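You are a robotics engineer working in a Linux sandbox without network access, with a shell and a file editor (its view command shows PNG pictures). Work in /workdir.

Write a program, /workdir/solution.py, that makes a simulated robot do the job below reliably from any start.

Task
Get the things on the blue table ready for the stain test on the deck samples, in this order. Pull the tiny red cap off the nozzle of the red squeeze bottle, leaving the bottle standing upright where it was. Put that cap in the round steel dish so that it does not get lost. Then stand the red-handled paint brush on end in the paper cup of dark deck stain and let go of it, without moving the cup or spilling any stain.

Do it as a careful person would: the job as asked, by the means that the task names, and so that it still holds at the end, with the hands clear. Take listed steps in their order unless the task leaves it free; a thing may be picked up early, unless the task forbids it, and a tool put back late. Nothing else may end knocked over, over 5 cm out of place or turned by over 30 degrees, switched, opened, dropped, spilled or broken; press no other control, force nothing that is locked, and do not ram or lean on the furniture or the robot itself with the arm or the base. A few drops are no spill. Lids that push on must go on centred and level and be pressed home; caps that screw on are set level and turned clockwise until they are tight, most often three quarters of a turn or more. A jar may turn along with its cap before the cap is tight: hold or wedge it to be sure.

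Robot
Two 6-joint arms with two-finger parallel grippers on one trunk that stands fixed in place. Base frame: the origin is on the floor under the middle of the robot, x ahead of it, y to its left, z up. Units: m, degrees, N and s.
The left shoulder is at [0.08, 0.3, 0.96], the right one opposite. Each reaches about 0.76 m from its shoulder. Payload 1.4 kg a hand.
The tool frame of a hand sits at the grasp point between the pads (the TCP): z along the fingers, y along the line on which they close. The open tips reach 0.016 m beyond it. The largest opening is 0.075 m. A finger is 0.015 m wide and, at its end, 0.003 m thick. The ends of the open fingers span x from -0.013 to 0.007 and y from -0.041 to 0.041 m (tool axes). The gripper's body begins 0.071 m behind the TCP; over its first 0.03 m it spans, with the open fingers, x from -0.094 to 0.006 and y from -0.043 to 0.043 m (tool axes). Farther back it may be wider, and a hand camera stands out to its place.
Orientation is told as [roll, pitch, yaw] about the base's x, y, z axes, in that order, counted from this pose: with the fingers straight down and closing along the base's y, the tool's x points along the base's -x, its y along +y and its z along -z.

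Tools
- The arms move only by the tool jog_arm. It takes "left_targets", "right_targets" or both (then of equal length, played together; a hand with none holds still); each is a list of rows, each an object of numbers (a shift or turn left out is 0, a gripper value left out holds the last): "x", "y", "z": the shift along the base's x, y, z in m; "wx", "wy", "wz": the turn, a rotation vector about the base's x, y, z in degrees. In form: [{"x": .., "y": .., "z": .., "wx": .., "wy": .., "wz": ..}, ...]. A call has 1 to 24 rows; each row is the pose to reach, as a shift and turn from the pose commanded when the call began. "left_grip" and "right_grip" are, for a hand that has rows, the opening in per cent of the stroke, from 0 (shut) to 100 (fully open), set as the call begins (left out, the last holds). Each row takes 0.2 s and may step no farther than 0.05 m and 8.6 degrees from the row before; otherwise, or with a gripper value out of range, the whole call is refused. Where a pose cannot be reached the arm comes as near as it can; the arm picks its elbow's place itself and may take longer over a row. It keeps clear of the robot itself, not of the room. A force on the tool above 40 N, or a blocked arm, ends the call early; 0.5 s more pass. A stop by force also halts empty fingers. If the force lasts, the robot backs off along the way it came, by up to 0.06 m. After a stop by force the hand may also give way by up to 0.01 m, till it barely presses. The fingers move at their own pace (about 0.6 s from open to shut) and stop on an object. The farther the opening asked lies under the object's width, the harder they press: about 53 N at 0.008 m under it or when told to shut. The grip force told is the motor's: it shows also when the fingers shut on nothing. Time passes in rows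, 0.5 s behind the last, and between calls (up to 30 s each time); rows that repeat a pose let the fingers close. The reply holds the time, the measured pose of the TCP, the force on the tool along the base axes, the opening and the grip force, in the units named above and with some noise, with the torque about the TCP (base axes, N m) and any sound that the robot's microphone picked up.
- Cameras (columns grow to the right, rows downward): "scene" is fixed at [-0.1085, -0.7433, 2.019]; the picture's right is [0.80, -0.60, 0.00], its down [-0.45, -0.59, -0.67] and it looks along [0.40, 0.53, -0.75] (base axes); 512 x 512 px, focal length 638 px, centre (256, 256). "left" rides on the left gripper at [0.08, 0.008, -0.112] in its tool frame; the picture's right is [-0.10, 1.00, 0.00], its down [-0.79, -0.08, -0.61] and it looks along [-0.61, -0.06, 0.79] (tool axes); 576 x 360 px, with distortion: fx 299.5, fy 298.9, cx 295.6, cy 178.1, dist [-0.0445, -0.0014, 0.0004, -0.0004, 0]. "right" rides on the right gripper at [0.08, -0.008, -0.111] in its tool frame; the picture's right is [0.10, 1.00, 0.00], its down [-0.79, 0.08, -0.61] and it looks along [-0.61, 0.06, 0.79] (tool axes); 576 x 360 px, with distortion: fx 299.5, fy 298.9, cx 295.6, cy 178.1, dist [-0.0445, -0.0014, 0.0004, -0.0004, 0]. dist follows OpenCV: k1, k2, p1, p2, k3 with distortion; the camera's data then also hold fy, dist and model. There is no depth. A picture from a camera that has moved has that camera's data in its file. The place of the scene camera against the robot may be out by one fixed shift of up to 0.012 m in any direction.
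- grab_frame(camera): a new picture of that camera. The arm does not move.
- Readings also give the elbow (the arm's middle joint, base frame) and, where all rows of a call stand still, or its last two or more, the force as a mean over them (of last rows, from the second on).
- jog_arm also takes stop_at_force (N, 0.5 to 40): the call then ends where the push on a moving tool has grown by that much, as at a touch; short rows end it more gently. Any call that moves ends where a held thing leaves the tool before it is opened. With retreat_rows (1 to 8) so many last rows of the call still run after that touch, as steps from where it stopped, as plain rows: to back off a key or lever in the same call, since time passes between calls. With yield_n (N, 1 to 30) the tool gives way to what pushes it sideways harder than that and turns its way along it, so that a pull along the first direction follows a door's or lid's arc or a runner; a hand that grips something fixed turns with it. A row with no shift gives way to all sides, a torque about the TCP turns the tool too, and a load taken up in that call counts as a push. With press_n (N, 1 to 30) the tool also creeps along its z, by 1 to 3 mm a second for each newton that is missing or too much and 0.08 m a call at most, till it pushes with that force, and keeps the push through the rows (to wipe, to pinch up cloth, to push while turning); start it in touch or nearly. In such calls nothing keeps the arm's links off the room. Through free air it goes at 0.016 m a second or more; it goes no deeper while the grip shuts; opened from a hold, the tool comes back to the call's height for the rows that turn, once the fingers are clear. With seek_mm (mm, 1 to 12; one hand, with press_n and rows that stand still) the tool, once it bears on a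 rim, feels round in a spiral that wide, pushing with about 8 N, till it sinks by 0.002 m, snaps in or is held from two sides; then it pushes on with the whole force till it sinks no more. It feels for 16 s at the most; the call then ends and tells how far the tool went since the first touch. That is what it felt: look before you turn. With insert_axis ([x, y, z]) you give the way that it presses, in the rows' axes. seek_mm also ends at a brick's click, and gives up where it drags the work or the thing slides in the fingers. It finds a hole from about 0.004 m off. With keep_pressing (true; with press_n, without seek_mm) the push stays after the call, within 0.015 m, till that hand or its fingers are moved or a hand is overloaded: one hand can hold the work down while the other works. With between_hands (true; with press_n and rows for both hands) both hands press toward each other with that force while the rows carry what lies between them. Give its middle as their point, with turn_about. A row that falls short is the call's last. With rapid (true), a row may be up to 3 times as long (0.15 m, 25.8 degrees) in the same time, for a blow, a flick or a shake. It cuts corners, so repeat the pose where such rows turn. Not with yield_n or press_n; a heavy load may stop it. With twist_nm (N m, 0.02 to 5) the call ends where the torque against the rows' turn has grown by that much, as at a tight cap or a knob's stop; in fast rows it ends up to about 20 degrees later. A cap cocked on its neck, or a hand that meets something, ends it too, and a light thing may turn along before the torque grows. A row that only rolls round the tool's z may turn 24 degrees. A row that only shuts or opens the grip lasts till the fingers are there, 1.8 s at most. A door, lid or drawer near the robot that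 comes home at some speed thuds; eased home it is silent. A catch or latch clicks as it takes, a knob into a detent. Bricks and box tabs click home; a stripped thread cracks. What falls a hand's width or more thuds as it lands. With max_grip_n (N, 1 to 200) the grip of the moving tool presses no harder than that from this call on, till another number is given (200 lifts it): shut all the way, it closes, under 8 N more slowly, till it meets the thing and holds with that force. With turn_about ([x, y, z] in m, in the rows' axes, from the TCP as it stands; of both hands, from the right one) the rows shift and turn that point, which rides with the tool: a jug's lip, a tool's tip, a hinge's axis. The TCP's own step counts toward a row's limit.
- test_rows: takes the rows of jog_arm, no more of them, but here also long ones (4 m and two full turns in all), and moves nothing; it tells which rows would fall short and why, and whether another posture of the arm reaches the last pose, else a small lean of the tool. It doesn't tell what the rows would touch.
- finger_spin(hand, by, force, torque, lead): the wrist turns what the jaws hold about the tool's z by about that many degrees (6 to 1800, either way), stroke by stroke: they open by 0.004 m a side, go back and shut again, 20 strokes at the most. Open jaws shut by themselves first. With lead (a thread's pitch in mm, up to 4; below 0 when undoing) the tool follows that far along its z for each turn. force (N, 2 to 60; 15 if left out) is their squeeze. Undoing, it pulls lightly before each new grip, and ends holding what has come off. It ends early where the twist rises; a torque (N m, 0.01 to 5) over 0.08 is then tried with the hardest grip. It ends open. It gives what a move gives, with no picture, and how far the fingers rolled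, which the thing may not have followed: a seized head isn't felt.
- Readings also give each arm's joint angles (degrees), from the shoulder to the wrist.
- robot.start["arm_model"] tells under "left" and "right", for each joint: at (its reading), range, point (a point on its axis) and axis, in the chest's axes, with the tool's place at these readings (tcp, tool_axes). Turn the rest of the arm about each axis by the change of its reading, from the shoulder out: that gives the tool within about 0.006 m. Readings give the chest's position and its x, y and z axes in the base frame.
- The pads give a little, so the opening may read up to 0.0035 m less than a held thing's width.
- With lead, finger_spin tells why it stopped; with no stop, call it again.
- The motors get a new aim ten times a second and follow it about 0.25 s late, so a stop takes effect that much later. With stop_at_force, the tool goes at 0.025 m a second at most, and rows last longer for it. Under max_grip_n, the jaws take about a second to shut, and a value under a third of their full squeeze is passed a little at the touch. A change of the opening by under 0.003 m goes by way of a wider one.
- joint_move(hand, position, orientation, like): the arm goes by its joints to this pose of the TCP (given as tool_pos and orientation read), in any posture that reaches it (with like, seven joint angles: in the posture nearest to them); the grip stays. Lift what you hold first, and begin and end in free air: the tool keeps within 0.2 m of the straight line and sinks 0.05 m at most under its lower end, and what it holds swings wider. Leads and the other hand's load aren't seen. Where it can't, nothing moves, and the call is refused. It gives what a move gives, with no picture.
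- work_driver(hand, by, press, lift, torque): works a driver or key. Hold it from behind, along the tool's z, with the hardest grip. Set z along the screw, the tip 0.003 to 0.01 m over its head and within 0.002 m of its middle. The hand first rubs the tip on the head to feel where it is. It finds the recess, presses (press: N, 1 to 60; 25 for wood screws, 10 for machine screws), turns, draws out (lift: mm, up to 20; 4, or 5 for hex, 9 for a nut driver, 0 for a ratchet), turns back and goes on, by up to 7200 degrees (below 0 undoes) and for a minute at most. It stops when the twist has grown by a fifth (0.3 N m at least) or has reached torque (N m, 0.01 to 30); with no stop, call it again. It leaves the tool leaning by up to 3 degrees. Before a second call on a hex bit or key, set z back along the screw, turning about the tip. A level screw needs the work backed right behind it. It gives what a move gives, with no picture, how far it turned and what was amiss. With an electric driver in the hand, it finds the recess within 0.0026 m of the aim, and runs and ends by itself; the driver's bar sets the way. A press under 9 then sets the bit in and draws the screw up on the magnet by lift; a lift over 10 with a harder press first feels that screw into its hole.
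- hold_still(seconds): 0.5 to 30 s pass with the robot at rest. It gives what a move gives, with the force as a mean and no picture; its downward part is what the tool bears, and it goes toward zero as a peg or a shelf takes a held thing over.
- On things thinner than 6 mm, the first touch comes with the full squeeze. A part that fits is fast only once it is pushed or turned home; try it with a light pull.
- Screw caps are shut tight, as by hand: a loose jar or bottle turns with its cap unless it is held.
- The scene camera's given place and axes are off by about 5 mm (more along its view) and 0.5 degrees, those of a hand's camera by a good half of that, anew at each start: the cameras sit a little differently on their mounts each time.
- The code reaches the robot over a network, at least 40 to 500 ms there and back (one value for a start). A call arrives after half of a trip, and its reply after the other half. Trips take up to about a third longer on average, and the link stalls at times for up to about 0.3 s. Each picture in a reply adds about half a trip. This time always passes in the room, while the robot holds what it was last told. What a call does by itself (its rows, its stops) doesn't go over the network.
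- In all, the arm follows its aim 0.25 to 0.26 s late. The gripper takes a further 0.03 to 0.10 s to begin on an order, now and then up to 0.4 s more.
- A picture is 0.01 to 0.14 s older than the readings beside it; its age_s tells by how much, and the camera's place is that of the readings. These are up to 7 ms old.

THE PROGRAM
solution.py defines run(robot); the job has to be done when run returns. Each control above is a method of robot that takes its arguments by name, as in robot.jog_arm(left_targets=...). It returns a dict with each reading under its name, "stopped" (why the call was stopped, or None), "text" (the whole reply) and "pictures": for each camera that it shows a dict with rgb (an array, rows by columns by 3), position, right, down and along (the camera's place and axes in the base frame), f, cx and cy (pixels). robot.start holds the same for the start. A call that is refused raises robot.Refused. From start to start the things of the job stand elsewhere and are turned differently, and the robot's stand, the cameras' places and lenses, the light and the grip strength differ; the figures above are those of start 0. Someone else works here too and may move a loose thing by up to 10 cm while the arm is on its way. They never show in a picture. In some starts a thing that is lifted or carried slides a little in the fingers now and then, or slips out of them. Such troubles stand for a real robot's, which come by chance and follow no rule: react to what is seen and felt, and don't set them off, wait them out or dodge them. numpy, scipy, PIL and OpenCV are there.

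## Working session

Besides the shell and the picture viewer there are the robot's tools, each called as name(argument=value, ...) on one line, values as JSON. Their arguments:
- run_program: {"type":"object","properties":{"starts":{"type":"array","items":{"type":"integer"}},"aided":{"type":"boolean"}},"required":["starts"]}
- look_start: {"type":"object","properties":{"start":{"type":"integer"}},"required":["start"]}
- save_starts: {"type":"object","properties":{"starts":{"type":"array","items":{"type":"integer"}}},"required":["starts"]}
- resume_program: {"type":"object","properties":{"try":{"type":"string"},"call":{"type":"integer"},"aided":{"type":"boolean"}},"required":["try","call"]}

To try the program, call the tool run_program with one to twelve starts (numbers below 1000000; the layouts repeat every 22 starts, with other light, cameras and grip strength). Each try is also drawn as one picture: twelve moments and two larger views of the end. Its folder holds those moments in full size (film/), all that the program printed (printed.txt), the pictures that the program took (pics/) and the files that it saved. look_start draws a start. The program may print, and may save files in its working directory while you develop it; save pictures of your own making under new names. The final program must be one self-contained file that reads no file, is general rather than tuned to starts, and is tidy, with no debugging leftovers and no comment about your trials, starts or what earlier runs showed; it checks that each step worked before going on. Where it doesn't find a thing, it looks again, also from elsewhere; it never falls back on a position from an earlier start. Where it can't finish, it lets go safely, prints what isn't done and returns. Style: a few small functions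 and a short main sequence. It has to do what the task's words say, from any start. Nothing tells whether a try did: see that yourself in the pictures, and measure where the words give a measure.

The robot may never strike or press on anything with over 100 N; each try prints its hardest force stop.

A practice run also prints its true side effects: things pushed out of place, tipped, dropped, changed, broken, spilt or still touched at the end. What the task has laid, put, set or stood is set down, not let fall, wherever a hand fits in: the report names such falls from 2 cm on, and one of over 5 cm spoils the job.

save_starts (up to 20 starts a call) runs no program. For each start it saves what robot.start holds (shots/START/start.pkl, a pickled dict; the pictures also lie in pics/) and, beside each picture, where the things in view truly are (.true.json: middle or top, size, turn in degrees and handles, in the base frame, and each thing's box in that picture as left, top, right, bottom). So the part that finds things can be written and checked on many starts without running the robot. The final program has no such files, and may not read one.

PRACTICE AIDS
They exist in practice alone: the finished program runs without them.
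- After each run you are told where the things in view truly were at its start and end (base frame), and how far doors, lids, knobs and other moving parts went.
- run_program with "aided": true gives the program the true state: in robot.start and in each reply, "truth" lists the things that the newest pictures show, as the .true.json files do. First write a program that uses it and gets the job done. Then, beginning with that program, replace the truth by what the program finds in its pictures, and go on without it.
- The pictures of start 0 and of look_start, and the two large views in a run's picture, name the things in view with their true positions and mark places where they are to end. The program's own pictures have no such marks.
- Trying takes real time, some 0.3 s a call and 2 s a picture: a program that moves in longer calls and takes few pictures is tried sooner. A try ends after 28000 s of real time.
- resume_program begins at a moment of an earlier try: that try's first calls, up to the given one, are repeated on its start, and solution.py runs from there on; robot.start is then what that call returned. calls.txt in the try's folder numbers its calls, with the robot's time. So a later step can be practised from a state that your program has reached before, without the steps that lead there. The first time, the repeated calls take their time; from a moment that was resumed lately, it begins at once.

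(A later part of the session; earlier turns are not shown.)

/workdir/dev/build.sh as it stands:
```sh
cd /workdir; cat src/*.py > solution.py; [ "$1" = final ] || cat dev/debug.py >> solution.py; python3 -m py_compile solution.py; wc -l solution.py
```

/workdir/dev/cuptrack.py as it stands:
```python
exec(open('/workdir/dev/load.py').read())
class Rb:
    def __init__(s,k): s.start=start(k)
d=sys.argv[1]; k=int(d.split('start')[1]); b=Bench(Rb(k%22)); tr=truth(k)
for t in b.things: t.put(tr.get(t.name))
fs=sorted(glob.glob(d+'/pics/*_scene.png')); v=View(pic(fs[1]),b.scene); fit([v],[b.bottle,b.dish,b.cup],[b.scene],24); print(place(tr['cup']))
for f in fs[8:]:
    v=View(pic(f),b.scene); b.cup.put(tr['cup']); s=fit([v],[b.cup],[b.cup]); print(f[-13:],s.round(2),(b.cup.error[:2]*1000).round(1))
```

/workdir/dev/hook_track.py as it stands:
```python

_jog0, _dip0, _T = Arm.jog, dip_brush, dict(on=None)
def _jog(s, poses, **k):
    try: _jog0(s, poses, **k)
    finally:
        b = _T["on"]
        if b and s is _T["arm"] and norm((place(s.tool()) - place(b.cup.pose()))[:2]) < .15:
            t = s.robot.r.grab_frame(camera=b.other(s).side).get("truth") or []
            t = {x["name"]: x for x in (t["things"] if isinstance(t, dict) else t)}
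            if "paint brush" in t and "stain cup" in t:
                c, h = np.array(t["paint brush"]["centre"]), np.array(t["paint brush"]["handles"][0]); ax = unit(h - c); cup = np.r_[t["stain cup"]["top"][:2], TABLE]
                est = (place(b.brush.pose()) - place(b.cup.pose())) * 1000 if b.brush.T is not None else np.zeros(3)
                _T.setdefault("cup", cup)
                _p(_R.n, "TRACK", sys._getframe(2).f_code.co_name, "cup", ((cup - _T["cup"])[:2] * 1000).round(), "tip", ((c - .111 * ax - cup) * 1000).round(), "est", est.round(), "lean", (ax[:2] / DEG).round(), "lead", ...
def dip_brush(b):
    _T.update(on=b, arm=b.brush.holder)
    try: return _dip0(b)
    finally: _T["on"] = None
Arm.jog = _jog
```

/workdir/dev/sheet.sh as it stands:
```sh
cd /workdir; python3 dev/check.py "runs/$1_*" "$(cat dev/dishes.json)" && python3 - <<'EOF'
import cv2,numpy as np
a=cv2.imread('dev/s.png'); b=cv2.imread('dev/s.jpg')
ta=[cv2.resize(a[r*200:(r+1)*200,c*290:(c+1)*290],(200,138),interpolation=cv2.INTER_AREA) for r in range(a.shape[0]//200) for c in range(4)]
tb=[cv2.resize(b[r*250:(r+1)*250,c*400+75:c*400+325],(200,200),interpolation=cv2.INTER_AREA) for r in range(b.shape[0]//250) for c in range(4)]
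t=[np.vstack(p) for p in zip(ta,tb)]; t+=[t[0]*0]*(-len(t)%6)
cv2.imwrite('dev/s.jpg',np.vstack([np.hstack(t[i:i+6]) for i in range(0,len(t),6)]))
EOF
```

run_program(starts=[660000,660001,660002,660011,660013,660014,660015,660016,660017,660018,660019,660020])

```text
start 660000: the program ran to its end; ended at 205 s after 142 calls; force stops 0; side effects: none; picture: runs/106_start660000/film.png
truly, at the start (base frame, m): red squeeze bottle middle [0.727, 0.015, 1.006], turned -180.0 degrees; steel parts dish middle [0.454, 0.183, 0.921], turned 121.0 degrees; paint brush middle [0.442, -0.085, 0.908], turned -28.0 degrees; stain cup top [0.634, -0.24, 0.905], turned 45.0 degrees
truly, at the end (base frame, m): red squeeze bottle middle [0.727, 0.015, 1.006], turned 180.0 degrees; steel parts dish middle [0.454, 0.183, 0.921], turned 121.0 degrees; paint brush middle [0.664, -0.238, 1.009], turned -177.0 degrees; stain cup top [0.634, -0.24, 0.905], turned 45.0 degrees
truly, parts that move: drill direction switch slides from 0 (shut) to 6 (open) mm: 0 at the start, 0 to 0 on the way, 0 at the end; drill clutch ring turns from 0 (shut) to 330 (open) degrees: 210 at the start, 210 to 210 on the way, 210 at the end; drill trigger slides from 0 (shut) to 8 (open) mm: -0 at the start, -0 to -0 on the way, -0 at the end; drill chuck turns from 0 (shut) to 360 (open) degrees: 0 at the start, 0 to 0 on the way, 0 at the end; stain remover spray trigger turns from 0 (shut) to 20 (open) degrees: -0 at the start, -0 to -0 on the way, -0 at the end
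Could not yet stand the brush in the cup: the brush has been moved.
All done.

start 660001: the program ran to its end; ended at 148 s after 109 calls; force stops 0; side effects: none; picture: runs/106_start660001/film.png
truly, at the start (base frame, m): red squeeze bottle middle [0.579, 0.17, 1.006], turned -95.0 degrees; nozzle cap middle [0.579, 0.17, 1.119], turned -95.0 degrees; steel parts dish middle [0.37, 0.238, 0.921], turned -93.0 degrees; paint brush middle [0.447, 0.004, 0.908], turned -38.0 degrees; cup of deck stain middle [0.518, -0.217, 0.956], turned -170.0 degrees
truly, at the end (base frame, m): red squeeze bottle middle [0.579, 0.17, 1.006], turned -95.0 degrees; steel parts dish middle [0.37, 0.238, 0.921], turned -93.0 degrees; paint brush middle [0.547, -0.212, 1.01], turned -170.0 degrees; stain cup top [0.518, -0.217, 0.905], turned -170.0 degrees
truly, parts that move: drill chuck turns from 0 (shut) to 360 (open) degrees: 0 at the start, 0 to 0 on the way, 0 at the end; drill clutch ring turns from 0 (shut) to 330 (open) degrees: 210 at the start, 210 to 210 on the way, 210 at the end; drill direction switch slides from 0 (shut) to 6 (open) mm: 0 at the start, 0 to 0 on the way, 0 at the end; drill trigger slides from 0 (shut) to 8 (open) mm: -0 at the start, -0 to -0 on the way, -0 at the end
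All done.

start 660002: the program ran to its end; ended at 194 s after 110 calls; force stops 0; side effects: none; picture: runs/106_start660002/film.png
truly, at the start (base frame, m): red squeeze bottle middle [0.788, 0.303, 1.006], turned 23.0 degrees; nozzle cap middle [0.788, 0.303, 1.119], turned 23.0 degrees; steel parts dish middle [0.451, 0.174, 0.921], turned -96.0 degrees; paint brush middle [0.448, -0.069, 0.908], turned -129.0 degrees; stain cup top [0.647, -0.199, 0.905], turned -50.0 degrees; cup of deck stain middle [0.647, -0.199, 0.956], turned -50.0 degrees
truly, at the end (base frame, m): red squeeze bottle middle [0.788, 0.303, 1.006], turned 23.0 degrees; nozzle cap middle [0.448, 0.175, 0.918], turned 160.0 degrees; steel parts dish middle [0.451, 0.174, 0.921], turned -96.0 degrees; paint brush middle [0.676, -0.193, 1.009], turned -168.0 degrees; stain cup top [0.647, -0.199, 0.905], turned -50.0 degrees
truly, parts that move: drill chuck turns from 0 (shut) to 360 (open) degrees: 0 at the start, 0 to 0 on the way, 0 at the end; drill clutch ring turns from 0 (shut) to 330 (open) degrees: 210 at the start, 210 to 210 on the way, 210 at the end; drill direction switch slides from 0 (shut) to 6 (open) mm: 0 at the start, 0 to 0 on the way, 0 at the end; stain remover spray trigger turns from 0 (shut) to 20 (open) degrees: -0 at the start, -0 to -0 on the way, -0 at the end
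All done.

start 660011: the program ran to its end; ended at 201 s after 151 calls; force stops 0; side effects: none; picture: runs/106_start660011/film.png
truly, at the start (base frame, m): red squeeze bottle middle [0.801, 0.212, 1.006], turned -88.0 degrees; nozzle cap middle [0.801, 0.212, 1.119], turned -88.0 degrees; steel parts dish middle [0.42, 0.071, 0.921], turned -146.0 degrees; paint brush middle [0.508, -0.166, 0.908], turned -144.0 degrees; stain cup top [0.697, -0.241, 0.905], turned -149.0 degrees; cup of deck stain middle [0.697, -0.241, 0.956], turned -149.0 degrees
truly, at the end (base frame, m): red squeeze bottle middle [0.801, 0.212, 1.006], turned -88.0 degrees; nozzle cap middle [0.412, 0.077, 0.918], turned -123.0 degrees; steel parts dish middle [0.42, 0.071, 0.921], turned -146.0 degrees; paint brush middle [0.722, -0.237, 1.01], turned -173.0 degrees; stain cup top [0.693, -0.241, 0.905], turned -150.0 degrees
truly, parts that move: drill chuck turns from 0 (shut) to 360 (open) degrees: 0 at the start, 0 to 0 on the way, 0 at the end; drill clutch ring turns from 0 (shut) to 330 (open) degrees: 210 at the start, 210 to 210 on the way, 210 at the end; drill direction switch slides from 0 (shut) to 6 (open) mm: 0 at the start, 0 to 0 on the way, 0 at the end; stain remover spray trigger turns from 0 (shut) to 20 (open) degrees: -0 at the start, -0 to -0 on the way, -0 at the end
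All done.

start 660013: the program ran to its end; ended at 157 s after 114 calls; force stops 0; side effects: none; picture: runs/106_start660013/film.png
truly, at the start (base frame, m): red squeeze bottle middle [0.649, 0.181, 1.006], turned 60.0 degrees; nozzle cap middle [0.649, 0.181, 1.119], turned 60.0 degrees; steel parts dish middle [0.469, 0.203, 0.921], turned 161.0 degrees; paint brush middle [0.351, -0.191, 0.908], turned -85.0 degrees; cup of deck stain middle [0.505, -0.269, 0.956], turned 36.0 degrees
truly, at the end (base frame, m): red squeeze bottle middle [0.649, 0.181, 1.006], turned 60.0 degrees; nozzle cap middle [0.492, 0.196, 0.918], turned 79.0 degrees; steel parts dish middle [0.469, 0.203, 0.921], turned 161.0 degrees; paint brush middle [0.534, -0.267, 1.01], turned -176.0 degrees; stain cup top [0.505, -0.269, 0.905], turned 36.0 degrees; cup of deck stain middle [0.505, -0.269, 0.956], turned 36.0 degrees
truly, parts that move: drill chuck turns from 0 (shut) to 360 (open) degrees: 0 at the start, 0 to 0 on the way, 0 at the end; drill direction switch slides from 0 (shut) to 6 (open) mm: 0 at the start, 0 to 0 on the way, 0 at the end; drill trigger slides from 0 (shut) to 8 (open) mm: -0 at the start, -0 to -0 on the way, -0 at the end; drill clutch ring turns from 0 (shut) to 330 (open) degrees: 210 at the start, 210 to 210 on the way, 210 at the end
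All done.

start 660014: the program ran to its end; ended at 204 s after 142 calls; force stops 0; side effects: none; picture: runs/106_start660014/film.png
truly, at the start (base frame, m): red squeeze bottle middle [0.652, -0.12, 1.006], turned 26.0 degrees; nozzle cap middle [0.652, -0.12, 1.119], turned 26.0 degrees; steel parts dish middle [0.417, 0.129, 0.921], turned -141.0 degrees; paint brush middle [0.512, -0.285, 0.908], turned 24.0 degrees; stain cup top [0.582, -0.429, 0.905], turned -145.0 degrees; cup of deck stain middle [0.582, -0.429, 0.956], turned -145.0 degrees
truly, at the end (base frame, m): red squeeze bottle middle [0.652, -0.12, 1.006], turned 26.0 degrees; steel parts dish middle [0.417, 0.129, 0.921], turned -141.0 degrees; paint brush middle [0.61, -0.436, 1.01], turned 166.0 degrees; stain cup top [0.582, -0.429, 0.905], turned -145.0 degrees
truly, parts that move: drill direction switch slides from 0 (shut) to 6 (open) mm: 0 at the start, 0 to 0 on the way, 0 at the end; drill clutch ring turns from 0 (shut) to 330 (open) degrees: 210 at the start, 210 to 210 on the way, 210 at the end; drill trigger slides from 0 (shut) to 8 (open) mm: -0 at the start, -0 to -0 on the way, -0 at the end; drill chuck turns from 0 (shut) to 360 (open) degrees: 0 at the start, 0 to 0 on the way, 0 at the end; stain remover spray trigger turns from 0 (shut) to 20 (open) degrees: -0 at the start, -0 to -0 on the way, -0 at the end
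All done.

start 660015: the program ran to its end; ended at 184 s after 136 calls; force stops 0; side effects: none; picture: runs/106_start660015/film.png
truly, at the start (base frame, m): red squeeze bottle middle [0.673, 0.089, 1.006], turned 10.0 degrees; steel parts dish middle [0.388, 0.155, 0.921], turned -145.0 degrees; paint brush middle [0.393, -0.118, 0.908], turned 70.0 degrees
truly, at the end (base frame, m): red squeeze bottle middle [0.673, 0.089, 1.006], turned 10.0 degrees; steel parts dish middle [0.388, 0.155, 0.921], turned -145.0 degrees; paint brush middle [0.66, -0.222, 1.009], turned -174.0 degrees; stain cup top [0.63, -0.225, 0.905], turned 18.0 degrees
truly, parts that move: drill chuck turns from 0 (shut) to 360 (open) degrees: 0 at the start, 0 to 0 on the way, 0 at the end; drill clutch ring turns from 0 (shut) to 330 (open) degrees: 210 at the start, 210 to 210 on the way, 210 at the end; drill direction switch slides from 0 (shut) to 6 (open) mm: 0 at the start, 0 to 0 on the way, 0 at the end; drill trigger slides from 0 (shut) to 8 (open) mm: -0 at the start, -0 to -0 on the way, -0 at the end
All done.

start 660016: the program ran to its end; ended at 196 s after 134 calls; force stops 0; side effects: none; picture: runs/106_start660016/film.png
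truly, at the start (base frame, m): red squeeze bottle middle [0.571, -0.044, 1.006], turned 48.0 degrees; nozzle cap middle [0.571, -0.044, 1.119], turned 48.0 degrees; steel parts dish middle [0.372, 0.109, 0.921], turned -35.0 degrees; paint brush middle [0.362, -0.164, 0.908], turned -86.0 degrees; cup of deck stain middle [0.492, -0.307, 0.956], turned -48.0 degrees
truly, at the end (base frame, m): red squeeze bottle middle [0.571, -0.044, 1.006], turned 48.0 degrees; nozzle cap middle [0.387, 0.101, 0.918], turned 60.0 degrees; steel parts dish middle [0.372, 0.109, 0.921], turned -35.0 degrees; paint brush middle [0.521, -0.308, 1.01], turned 177.0 degrees; stain cup top [0.492, -0.307, 0.905], turned -49.0 degrees; cup of deck stain middle [0.492, -0.307, 0.956], turned -49.0 degrees
truly, parts that move: drill direction switch slides from 0 (shut) to 6 (open) mm: 0 at the start, 0 to 0 on the way, 0 at the end; drill clutch ring turns from 0 (shut) to 330 (open) degrees: 210 at the start, 210 to 210 on the way, 210 at the end; drill chuck turns from 0 (shut) to 360 (open) degrees: 0 at the start, 0 to 0 on the way, 0 at the end; drill trigger slides from 0 (shut) to 8 (open) mm: -0 at the start, -0 to -0 on the way, -0 at the end
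Could not yet stand the brush in the cup: the brush has been moved.
All done.

start 660017: the program ran to its end; ended at 187 s after 113 calls; force stops 0; side effects: none; picture: runs/106_start660017/film.png
truly, at the start (base frame, m): red squeeze bottle middle [0.659, 0.153, 1.006], turned 84.0 degrees; nozzle cap middle [0.659, 0.153, 1.119], turned 84.0 degrees; steel parts dish middle [0.484, 0.243, 0.921], turned 171.0 degrees; paint brush middle [0.363, -0.18, 0.908], turned 73.0 degrees; stain cup top [0.598, -0.227, 0.905], turned -161.0 degrees; cup of deck stain middle [0.598, -0.227, 0.956], turned -161.0 degrees
truly, at the end (base frame, m): red squeeze bottle middle [0.659, 0.153, 1.006], turned 84.0 degrees; steel parts dish middle [0.484, 0.243, 0.921], turned 171.0 degrees; paint brush middle [0.628, -0.223, 1.009], turned -173.0 degrees; stain cup top [0.598, -0.227, 0.905], turned -161.0 degrees
truly, parts that move: drill chuck turns from 0 (shut) to 360 (open) degrees: 0 at the start, 0 to 0 on the way, 0 at the end; drill clutch ring turns from 0 (shut) to 330 (open) degrees: 210 at the start, 210 to 210 on the way, 210 at the end; drill direction switch slides from 0 (shut) to 6 (open) mm: 0 at the start, 0 to 0 on the way, 0 at the end; drill trigger slides from 0 (shut) to 8 (open) mm: -0 at the start, -0 to -0 on the way, -0 at the end; stain remover spray trigger turns from 0 (shut) to 20 (open) degrees: -0 at the start, -0 to -0 on the way, -0 at the end
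All done.

start 660018: the program ran to its end; ended at 162 s after 110 calls; force stops 0; side effects: none; picture: runs/106_start660018/film.png
truly, at the start (base frame, m): red squeeze bottle middle [0.659, 0.111, 1.006], turned -74.0 degrees; nozzle cap middle [0.659, 0.111, 1.119], turned -74.0 degrees; steel parts dish middle [0.364, 0.124, 0.921], turned 97.0 degrees; paint brush middle [0.426, -0.161, 0.908], turned -163.0 degrees; stain cup top [0.641, -0.239, 0.905], turned 68.0 degrees
truly, at the end (base frame, m): red squeeze bottle middle [0.659, 0.111, 1.006], turned -74.0 degrees; steel parts dish middle [0.364, 0.124, 0.921], turned 97.0 degrees; paint brush middle [0.671, -0.237, 1.009], turned -176.0 degrees; stain cup top [0.641, -0.239, 0.905], turned 68.0 degrees
truly, parts that move: drill chuck turns from 0 (shut) to 360 (open) degrees: 0 at the start, 0 to 0 on the way, 0 at the end; drill clutch ring turns from 0 (shut) to 330 (open) degrees: 210 at the start, 210 to 210 on the way, 210 at the end; drill trigger slides from 0 (shut) to 8 (open) mm: -0 at the start, -0 to -0 on the way, -0 at the end; drill direction switch slides from 0 (shut) to 6 (open) mm: 0 at the start, 0 to 0 on the way, 0 at the end; stain remover spray trigger turns from 0 (shut) to 20 (open) degrees: -0 at the start, -0 to -0 on the way, -0 at the end
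All done.

start 660019: the program ran to its end; ended at 214 s after 145 calls; force stops 0; side effects: none; picture: runs/106_start660019/film.png
truly, at the start (base frame, m): red squeeze bottle middle [0.636, 0.189, 1.006], turned 141.0 degrees; nozzle cap middle [0.636, 0.189, 1.119], turned 141.0 degrees; steel parts dish middle [0.444, 0.233, 0.921], turned -34.0 degrees; paint brush middle [0.492, 0.008, 0.908], turned 164.0 degrees; stain cup top [0.66, -0.172, 0.905], turned -3.0 degrees
truly, at the end (base frame, m): red squeeze bottle middle [0.636, 0.189, 1.006], turned 141.0 degrees; nozzle cap middle [0.451, 0.232, 0.92], turned 17.0 degrees; steel parts dish middle [0.444, 0.233, 0.921], turned -34.0 degrees; paint brush middle [0.69, -0.167, 1.009], turned -171.0 degrees; stain cup top [0.66, -0.172, 0.905], turned -3.0 degrees
truly, parts that move: drill chuck turns from 0 (shut) to 360 (open) degrees: 0 at the start, 0 to 0 on the way, 0 at the end; drill clutch ring turns from 0 (shut) to 330 (open) degrees: 210 at the start, 210 to 210 on the way, 210 at the end; drill direction switch slides from 0 (shut) to 6 (open) mm: 0 at the start, 0 to 0 on the way, 0 at the end; drill trigger slides from 0 (shut) to 8 (open) mm: -0 at the start, -0 to -0 on the way, -0 at the end; stain remover spray trigger turns from 0 (shut) to 20 (open) degrees: -0 at the start, -0 to -0 on the way, -0 at the end
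All done.

start 660020: the program ran to its end; ended at 266 s after 173 calls; force stops 0; side effects: none; picture: runs/106_start660020/film.png
truly, at the start (base frame, m): red squeeze bottle middle [0.672, 0.127, 1.006], turned -27.0 degrees; nozzle cap middle [0.672, 0.127, 1.119], turned -27.0 degrees; steel parts dish middle [0.521, 0.153, 0.921], turned -101.0 degrees; paint brush middle [0.468, -0.027, 0.908], turned 176.0 degrees; cup of deck stain middle [0.542, -0.187, 0.956], turned 88.0 degrees
truly, at the end (base frame, m): red squeeze bottle middle [0.672, 0.127, 1.006], turned -27.0 degrees; nozzle cap middle [0.54, 0.146, 0.918], turned 174.0 degrees; steel parts dish middle [0.521, 0.153, 0.921], turned -101.0 degrees; paint brush middle [0.57, -0.181, 1.01], turned -168.0 degrees; stain cup top [0.542, -0.187, 0.905], turned 88.0 degrees
truly, parts that move: drill direction switch slides from 0 (shut) to 6 (open) mm: 0 at the start, 0 to 0 on the way, 0 at the end; drill clutch ring turns from 0 (shut) to 330 (open) degrees: 210 at the start, 210 to 210 on the way, 210 at the end; drill trigger slides from 0 (shut) to 8 (open) mm: -0 at the start, -0 to -0 on the way, -0 at the end; drill chuck turns from 0 (shut) to 360 (open) degrees: 0 at the start, 0 to 0 on the way, 0 at the end
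Could not yet pull the cap off the bottle: the cap did not come off.
All done.
```

```bash
cd /workdir && sh dev/sheet.sh 106; python3 dev/cuptrack.py runs/106_start660011 | tail -7; cat dev/hook_dip.py; sh dev/build.sh; cat dev/hook_dip.py dev/hook_track.py >> solution.py
```

```text
121_scene.png [[1.]] [0.1 0. ]
129_scene.png [[0.97]] [0.1 0.1]
139_scene.png [[0.93]] [ 0.  -0.1]
143_scene.png [[0.93]] [0.1 0. ]
148_scene.png [[0.94]] [ 0.1 -0.1]
152_scene.png [[0.96]] [0.3 0.3]
164_scene.png [[0.98]] [-3.4  0.3]

def _run(robot):
    bench = Bench(robot)
    bench.survey()
    print(achieve(bench, stand_brush, "stand", 4))
1344 solution.py
```

View /workdir/dev/s.jpg

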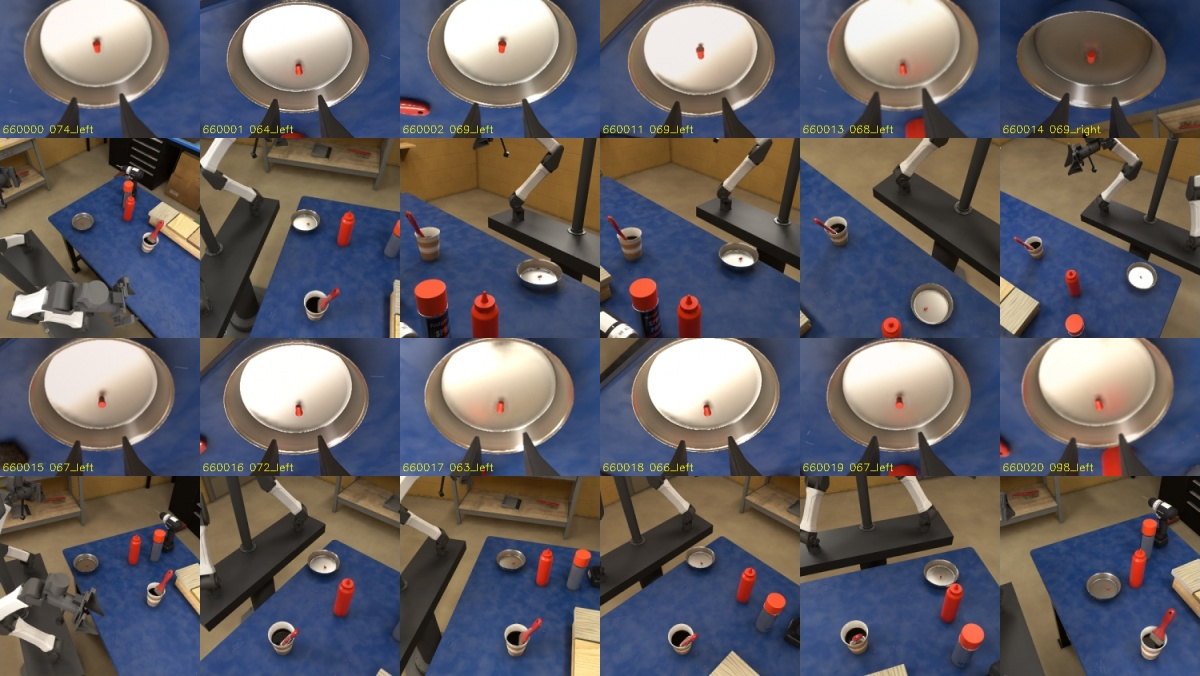

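run_program(starts=[231,660011,44011,209,187,165], aided=true)

```text
start 231: the program ran to its end; ended at 218 s after 152 calls; force stops 0; side effects: none; picture: runs/107_start231/film.png
truly, at the start (base frame, m): red squeeze bottle middle [0.801, 0.212, 1.006], turned -88.0 degrees; nozzle cap middle [0.801, 0.212, 1.119], turned -88.0 degrees; steel parts dish middle [0.42, 0.071, 0.921], turned -146.0 degrees; paint brush middle [0.508, -0.166, 0.908], turned -144.0 degrees; stain cup top [0.697, -0.241, 0.905], turned -149.0 degrees; cup of deck stain middle [0.697, -0.241, 0.956], turned -149.0 degrees
truly, at the end (base frame, m): red squeeze bottle middle [0.801, 0.212, 1.006], turned -88.0 degrees; nozzle cap middle [0.801, 0.212, 1.119], turned -88.0 degrees; steel parts dish middle [0.42, 0.071, 0.921], turned -146.0 degrees; paint brush middle [0.726, -0.239, 1.01], turned -176.0 degrees; stain cup top [0.697, -0.241, 0.905], turned -149.0 degrees; cup of deck stain middle [0.697, -0.241, 0.956], turned -149.0 degrees; red can cap middle [0.858, 0.112, 1.082], turned -165.0 degrees; spray paint can middle [0.858, 0.112, 0.991], turned -165.0 degrees; plastic deck sample middle [0.927, -0.162, 0.988], turned -89.0 degrees
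truly, parts that move: stain remover spray trigger turns from 0 (shut) to 20 (open) degrees: -0 at the start, -0 to -0 on the way, -0 at the end
at call 59: Could not yet stand: the brush slipped out of the fingers.
True

start 660011: the program ran to its end; ended at 134 s after 104 calls; force stops 0; side effects: none; picture: runs/107_start660011/film.png
truly, at the start (base frame, m): red squeeze bottle middle [0.801, 0.212, 1.006], turned -88.0 degrees; nozzle cap middle [0.801, 0.212, 1.119], turned -88.0 degrees; steel parts dish middle [0.42, 0.071, 0.921], turned -146.0 degrees; paint brush middle [0.508, -0.166, 0.908], turned -144.0 degrees; stain cup top [0.697, -0.241, 0.905], turned -149.0 degrees; cup of deck stain middle [0.697, -0.241, 0.956], turned -149.0 degrees
truly, at the end (base frame, m): red squeeze bottle middle [0.801, 0.212, 1.006], turned -88.0 degrees; nozzle cap middle [0.801, 0.212, 1.119], turned -88.0 degrees; steel parts dish middle [0.42, 0.071, 0.921], turned -146.0 degrees; paint brush middle [0.726, -0.24, 1.01], turned -177.0 degrees; stain cup top [0.697, -0.241, 0.905], turned -149.0 degrees; cup of deck stain middle [0.697, -0.241, 0.956], turned -149.0 degrees; red can cap middle [0.858, 0.112, 1.082], turned -165.0 degrees; spray paint can middle [0.858, 0.112, 0.991], turned -165.0 degrees; plastic deck sample middle [0.927, -0.162, 0.988], turned -89.0 degrees
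truly, parts that move: stain remover spray trigger turns from 0 (shut) to 20 (open) degrees: -0 at the start, -0 to -0 on the way, -0 at the end
True

start 44011: the program ran to its end; ended at 156 s after 116 calls; force stops 0; side effects: none; picture: runs/107_start44011/film.png
truly, at the start (base frame, m): red squeeze bottle middle [0.801, 0.212, 1.006], turned -88.0 degrees; nozzle cap middle [0.801, 0.212, 1.119], turned -88.0 degrees; steel parts dish middle [0.42, 0.071, 0.921], turned -146.0 degrees; paint brush middle [0.508, -0.166, 0.908], turned -144.0 degrees; stain cup top [0.697, -0.241, 0.905], turned -149.0 degrees; cup of deck stain middle [0.697, -0.241, 0.956], turned -149.0 degrees
truly, at the end (base frame, m): red squeeze bottle middle [0.801, 0.212, 1.006], turned -88.0 degrees; nozzle cap middle [0.801, 0.212, 1.119], turned -88.0 degrees; steel parts dish middle [0.42, 0.071, 0.921], turned -146.0 degrees; paint brush middle [0.726, -0.241, 1.01], turned -180.0 degrees; stain cup top [0.697, -0.241, 0.905], turned -149.0 degrees; cup of deck stain middle [0.697, -0.241, 0.956], turned -149.0 degrees; red can cap middle [0.858, 0.112, 1.082], turned -165.0 degrees; spray paint can middle [0.858, 0.112, 0.991], turned -165.0 degrees; plastic deck sample middle [0.927, -0.162, 0.988], turned -89.0 degrees
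truly, parts that move: stain remover spray trigger turns from 0 (shut) to 20 (open) degrees: -0 at the start, -0 to -0 on the way, -0 at the end
at call 28: Could not yet stand: the brush has been moved.
True

start 209: the program ran to its end; ended at 381 s after 228 calls; force stops 0; side effects: none; picture: runs/107_start209/film.png
truly, at the start (base frame, m): red squeeze bottle middle [0.801, 0.212, 1.006], turned -88.0 degrees; nozzle cap middle [0.801, 0.212, 1.119], turned -88.0 degrees; steel parts dish middle [0.42, 0.071, 0.921], turned -146.0 degrees; paint brush middle [0.508, -0.166, 0.908], turned -144.0 degrees; cup of deck stain middle [0.697, -0.241, 0.956], turned -149.0 degrees
truly, at the end (base frame, m): red squeeze bottle middle [0.801, 0.212, 1.006], turned -88.0 degrees; nozzle cap middle [0.801, 0.212, 1.119], turned -88.0 degrees; steel parts dish middle [0.42, 0.071, 0.921], turned -146.0 degrees; paint brush middle [0.726, -0.239, 1.01], turned -177.0 degrees; stain cup top [0.697, -0.241, 0.905], turned -149.0 degrees; cup of deck stain middle [0.697, -0.241, 0.956], turned -149.0 degrees; red can cap middle [0.858, 0.112, 1.082], turned -165.0 degrees; spray paint can middle [0.858, 0.112, 0.991], turned -165.0 degrees; plastic deck sample middle [0.927, -0.162, 0.988], turned -89.0 degrees
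truly, parts that move: stain remover spray trigger turns from 0 (shut) to 20 (open) degrees: -0 at the start, -0 to -0 on the way, -0 at the end
at call 39: Could not yet stand: the brush slipped out of the fingers.
at call 76: Could not yet stand: the brush slipped out of the fingers.
at call 136: Could not yet stand: the brush slipped out of the fingers.
True

start 187: the program ran to its end; ended at 131 s after 102 calls; force stops 0; side effects: none; picture: runs/107_start187/film.png
truly, at the start (base frame, m): red squeeze bottle middle [0.801, 0.212, 1.006], turned -88.0 degrees; steel parts dish middle [0.42, 0.071, 0.921], turned -146.0 degrees; paint brush middle [0.508, -0.166, 0.908], turned -144.0 degrees; cup of deck stain middle [0.697, -0.241, 0.956], turned -149.0 degrees
truly, at the end (base frame, m): red squeeze bottle middle [0.801, 0.212, 1.006], turned -88.0 degrees; steel parts dish middle [0.42, 0.071, 0.921], turned -146.0 degrees; paint brush middle [0.726, -0.238, 1.01], turned -174.0 degrees; stain cup top [0.697, -0.241, 0.905], turned -149.0 degrees; cup of deck stain middle [0.697, -0.241, 0.956], turned -149.0 degrees; red can cap middle [0.858, 0.112, 1.082], turned -165.0 degrees; spray paint can middle [0.858, 0.112, 0.991], turned -165.0 degrees; plastic deck sample middle [0.927, -0.162, 0.988], turned -89.0 degrees
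truly, parts that move: stain remover spray trigger turns from 0 (shut) to 20 (open) degrees: -0 at the start, -0 to -0 on the way, -0 at the end
True

start 165: the program ran to its end; ended at 278 s after 189 calls; force stops 0; side effects: none; picture: runs/107_start165/film.png
truly, at the start (base frame, m): red squeeze bottle middle [0.801, 0.212, 1.006], turned -88.0 degrees; nozzle cap middle [0.801, 0.212, 1.119], turned -88.0 degrees; steel parts dish middle [0.42, 0.071, 0.921], turned -146.0 degrees; paint brush middle [0.508, -0.166, 0.908], turned -144.0 degrees; stain cup top [0.697, -0.241, 0.905], turned -149.0 degrees; cup of deck stain middle [0.697, -0.241, 0.956], turned -149.0 degrees
truly, at the end (base frame, m): red squeeze bottle middle [0.801, 0.212, 1.006], turned -88.0 degrees; nozzle cap middle [0.801, 0.212, 1.119], turned -88.0 degrees; steel parts dish middle [0.42, 0.071, 0.921], turned -146.0 degrees; paint brush middle [0.726, -0.237, 1.01], turned -172.0 degrees; stain cup top [0.697, -0.241, 0.905], turned -149.0 degrees; cup of deck stain middle [0.697, -0.241, 0.956], turned -149.0 degrees; red can cap middle [0.858, 0.112, 1.082], turned -165.0 degrees; plastic deck sample middle [0.927, -0.162, 0.988], turned -89.0 degrees
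truly, parts that move: stain remover spray trigger turns from 0 (shut) to 20 (open) degrees: -0 at the start, -0 to -0 on the way, -0 at the end
at call 61: Could not yet stand: the brush slipped out of the fingers.
True
```

```bash
cd /workdir && sh dev/build.sh final; md5sum solution.py; for s in 231 660011 44011 209 187 165; do echo == $s; grep -h "TRACK" runs/107_start$s/trace.txt | tail -7 | head -5 | sed 's/TRACK //; s/  */ /g; s/\.//g' | cut -c1-120; done; tail -16 runs/106_start660011/calls.txt | paste - - - -
```

```text
1281 solution.py
5c2f5d99531617e3e6849e6d90d66c02  solution.py
== 231
125 settle cup [0 0] tip [-3 1 10] est [-2 0 16] lean [13 2] lead [-3 3 -9]
126 settle cup [0 0] tip [-3 1 5] est [-2 -0 10] lean [13 2] lead [-4 4 -6]
127 settle cup [0 0] tip [-3 1 5] est [-2 -1 10] lean [13 2] lead [-4 4 -3]
128 settle cup [0 0] tip [-3 1 5] est [-3 -0 10] lean [13 2] lead [-5 4 -1]
129 settle cup [0 0] tip [-6 1 7] est [-3 -1 11] lean [14 2] lead [-5 4 0]
== 660011
78 move cup [0 0] tip [ 1 2 38] est [ 1 -0 43] lean [ 0 -1] lead [-2 2 -4]
79 settle cup [0 0] tip [ 1 3 34] est [ 1 0 39] lean [ 0 -1] lead [-2 1 -3]
83 move cup [0 0] tip [-9 -0 18] est [-4 -0 25] lean [14 2] lead [-1 1 -3]
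87 move cup [0 0] tip [-3 -2 11] est [-4 -1 16] lean [14 1] lead [-0 1 -7]
88 settle cup [0 0] tip [-2 -2 7] est [-4 -0 12] lean [14 1] lead [-0 0 -6]
== 44011
89 settle cup [0 0] tip [ 3 2 36] est [ 0 1 41] lean [-1 0] lead [-1 -0 -4]
93 move cup [0 0] tip [-8 -1 18] est [-4 -1 23] lean [14 1] lead [ 0 -0 -2]
97 move cup [0 0] tip [-2 -3 10] est [-2 -1 16] lean [14 1] lead [-1 1 -5]
98 settle cup [0 0] tip [-2 -3 10] est [-2 0 15] lean [14 1] lead [-1 1 -7]
99 settle cup [0 0] tip [-1 -1 7] est [-3 -0 15] lean [14 0] lead [-1 1 -9]
== 209
198 move cup [0 0] tip [-10 -3 23] est [-3 -1 28] lean [15 2] lead [-1 1 -7]
199 settle cup [0 0] tip [-10 -2 21] est [-3 -1 26] lean [15 1] lead [-1 2 -8]
203 move cup [0 0] tip [-0 -2 13] est [-3 -1 19] lean [13 1] lead [ -1 3 -15]
204 settle cup [0 0] tip [-2 -1 6] est [-3 -0 11] lean [14 1] lead [ -1 3 -13]
205 relax cup [0 0] tip [-0 -1 5] est [-1 -2 12] lean [14 1] lead [-1 1 -1]
== 187
75 move cup [0 0] tip [ 2 -0 76] est [ 2 0 80] lean [ 0 -1] lead [-2 2 -1]
79 move cup [0 0] tip [ 0 -2 36] est [ 1 -0 41] lean [0 0] lead [-2 2 -3]
83 move cup [0 0] tip [-5 0 20] est [-0 -1 25] lean [14 1] lead [-3 3 -2]
87 move cup [0 0] tip [-4 -2 15] est [-3 -1 18] lean [14 2] lead [-2 3 -9]
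88 settle cup [0 0] tip [-3 0 8] est [-4 0 12] lean [14 1] lead [-2 2 -8]
== 165
160 move cup [0 0] tip [-10 0 18] est [-5 -2 23] lean [14 0] lead [ 0 -3 -13]
161 settle cup [0 0] tip [-6 -2 19] est [-3 -0 26] lean [13 1] lead [ -1 -2 -14]
165 move cup [0 0] tip [-2 2 10] est [-2 -2 16] lean [13 0] lead [ -1 -1 -18]
166 settle cup [0 0] tip [1 2 8] est [-2 -2 13] lean [12 0] lead [ -2 -0 -18]
167 relax cup [0 0] tip [ 6 3 12] est [ 4 -1 19] lean [12 0] lead [-3 -1 -6]
136 180.1 s jog_arm	137 180.2 s grab_frame	138 180.3 s grab_frame	139 180.5 s grab_frame
140 181.8 s jog_arm	141 182.6 s jog_arm	142 183.4 s jog_arm	143 184.1 s jog_arm
144 185.9 s jog_arm	145 187.7 s jog_arm	146 189.5 s jog_arm	147 193.9 s jog_arm
148 193.9 s grab_frame	149 194.1 s grab_frame	150 200.1 s jog_arm	151 201.3 s jog_arm
```

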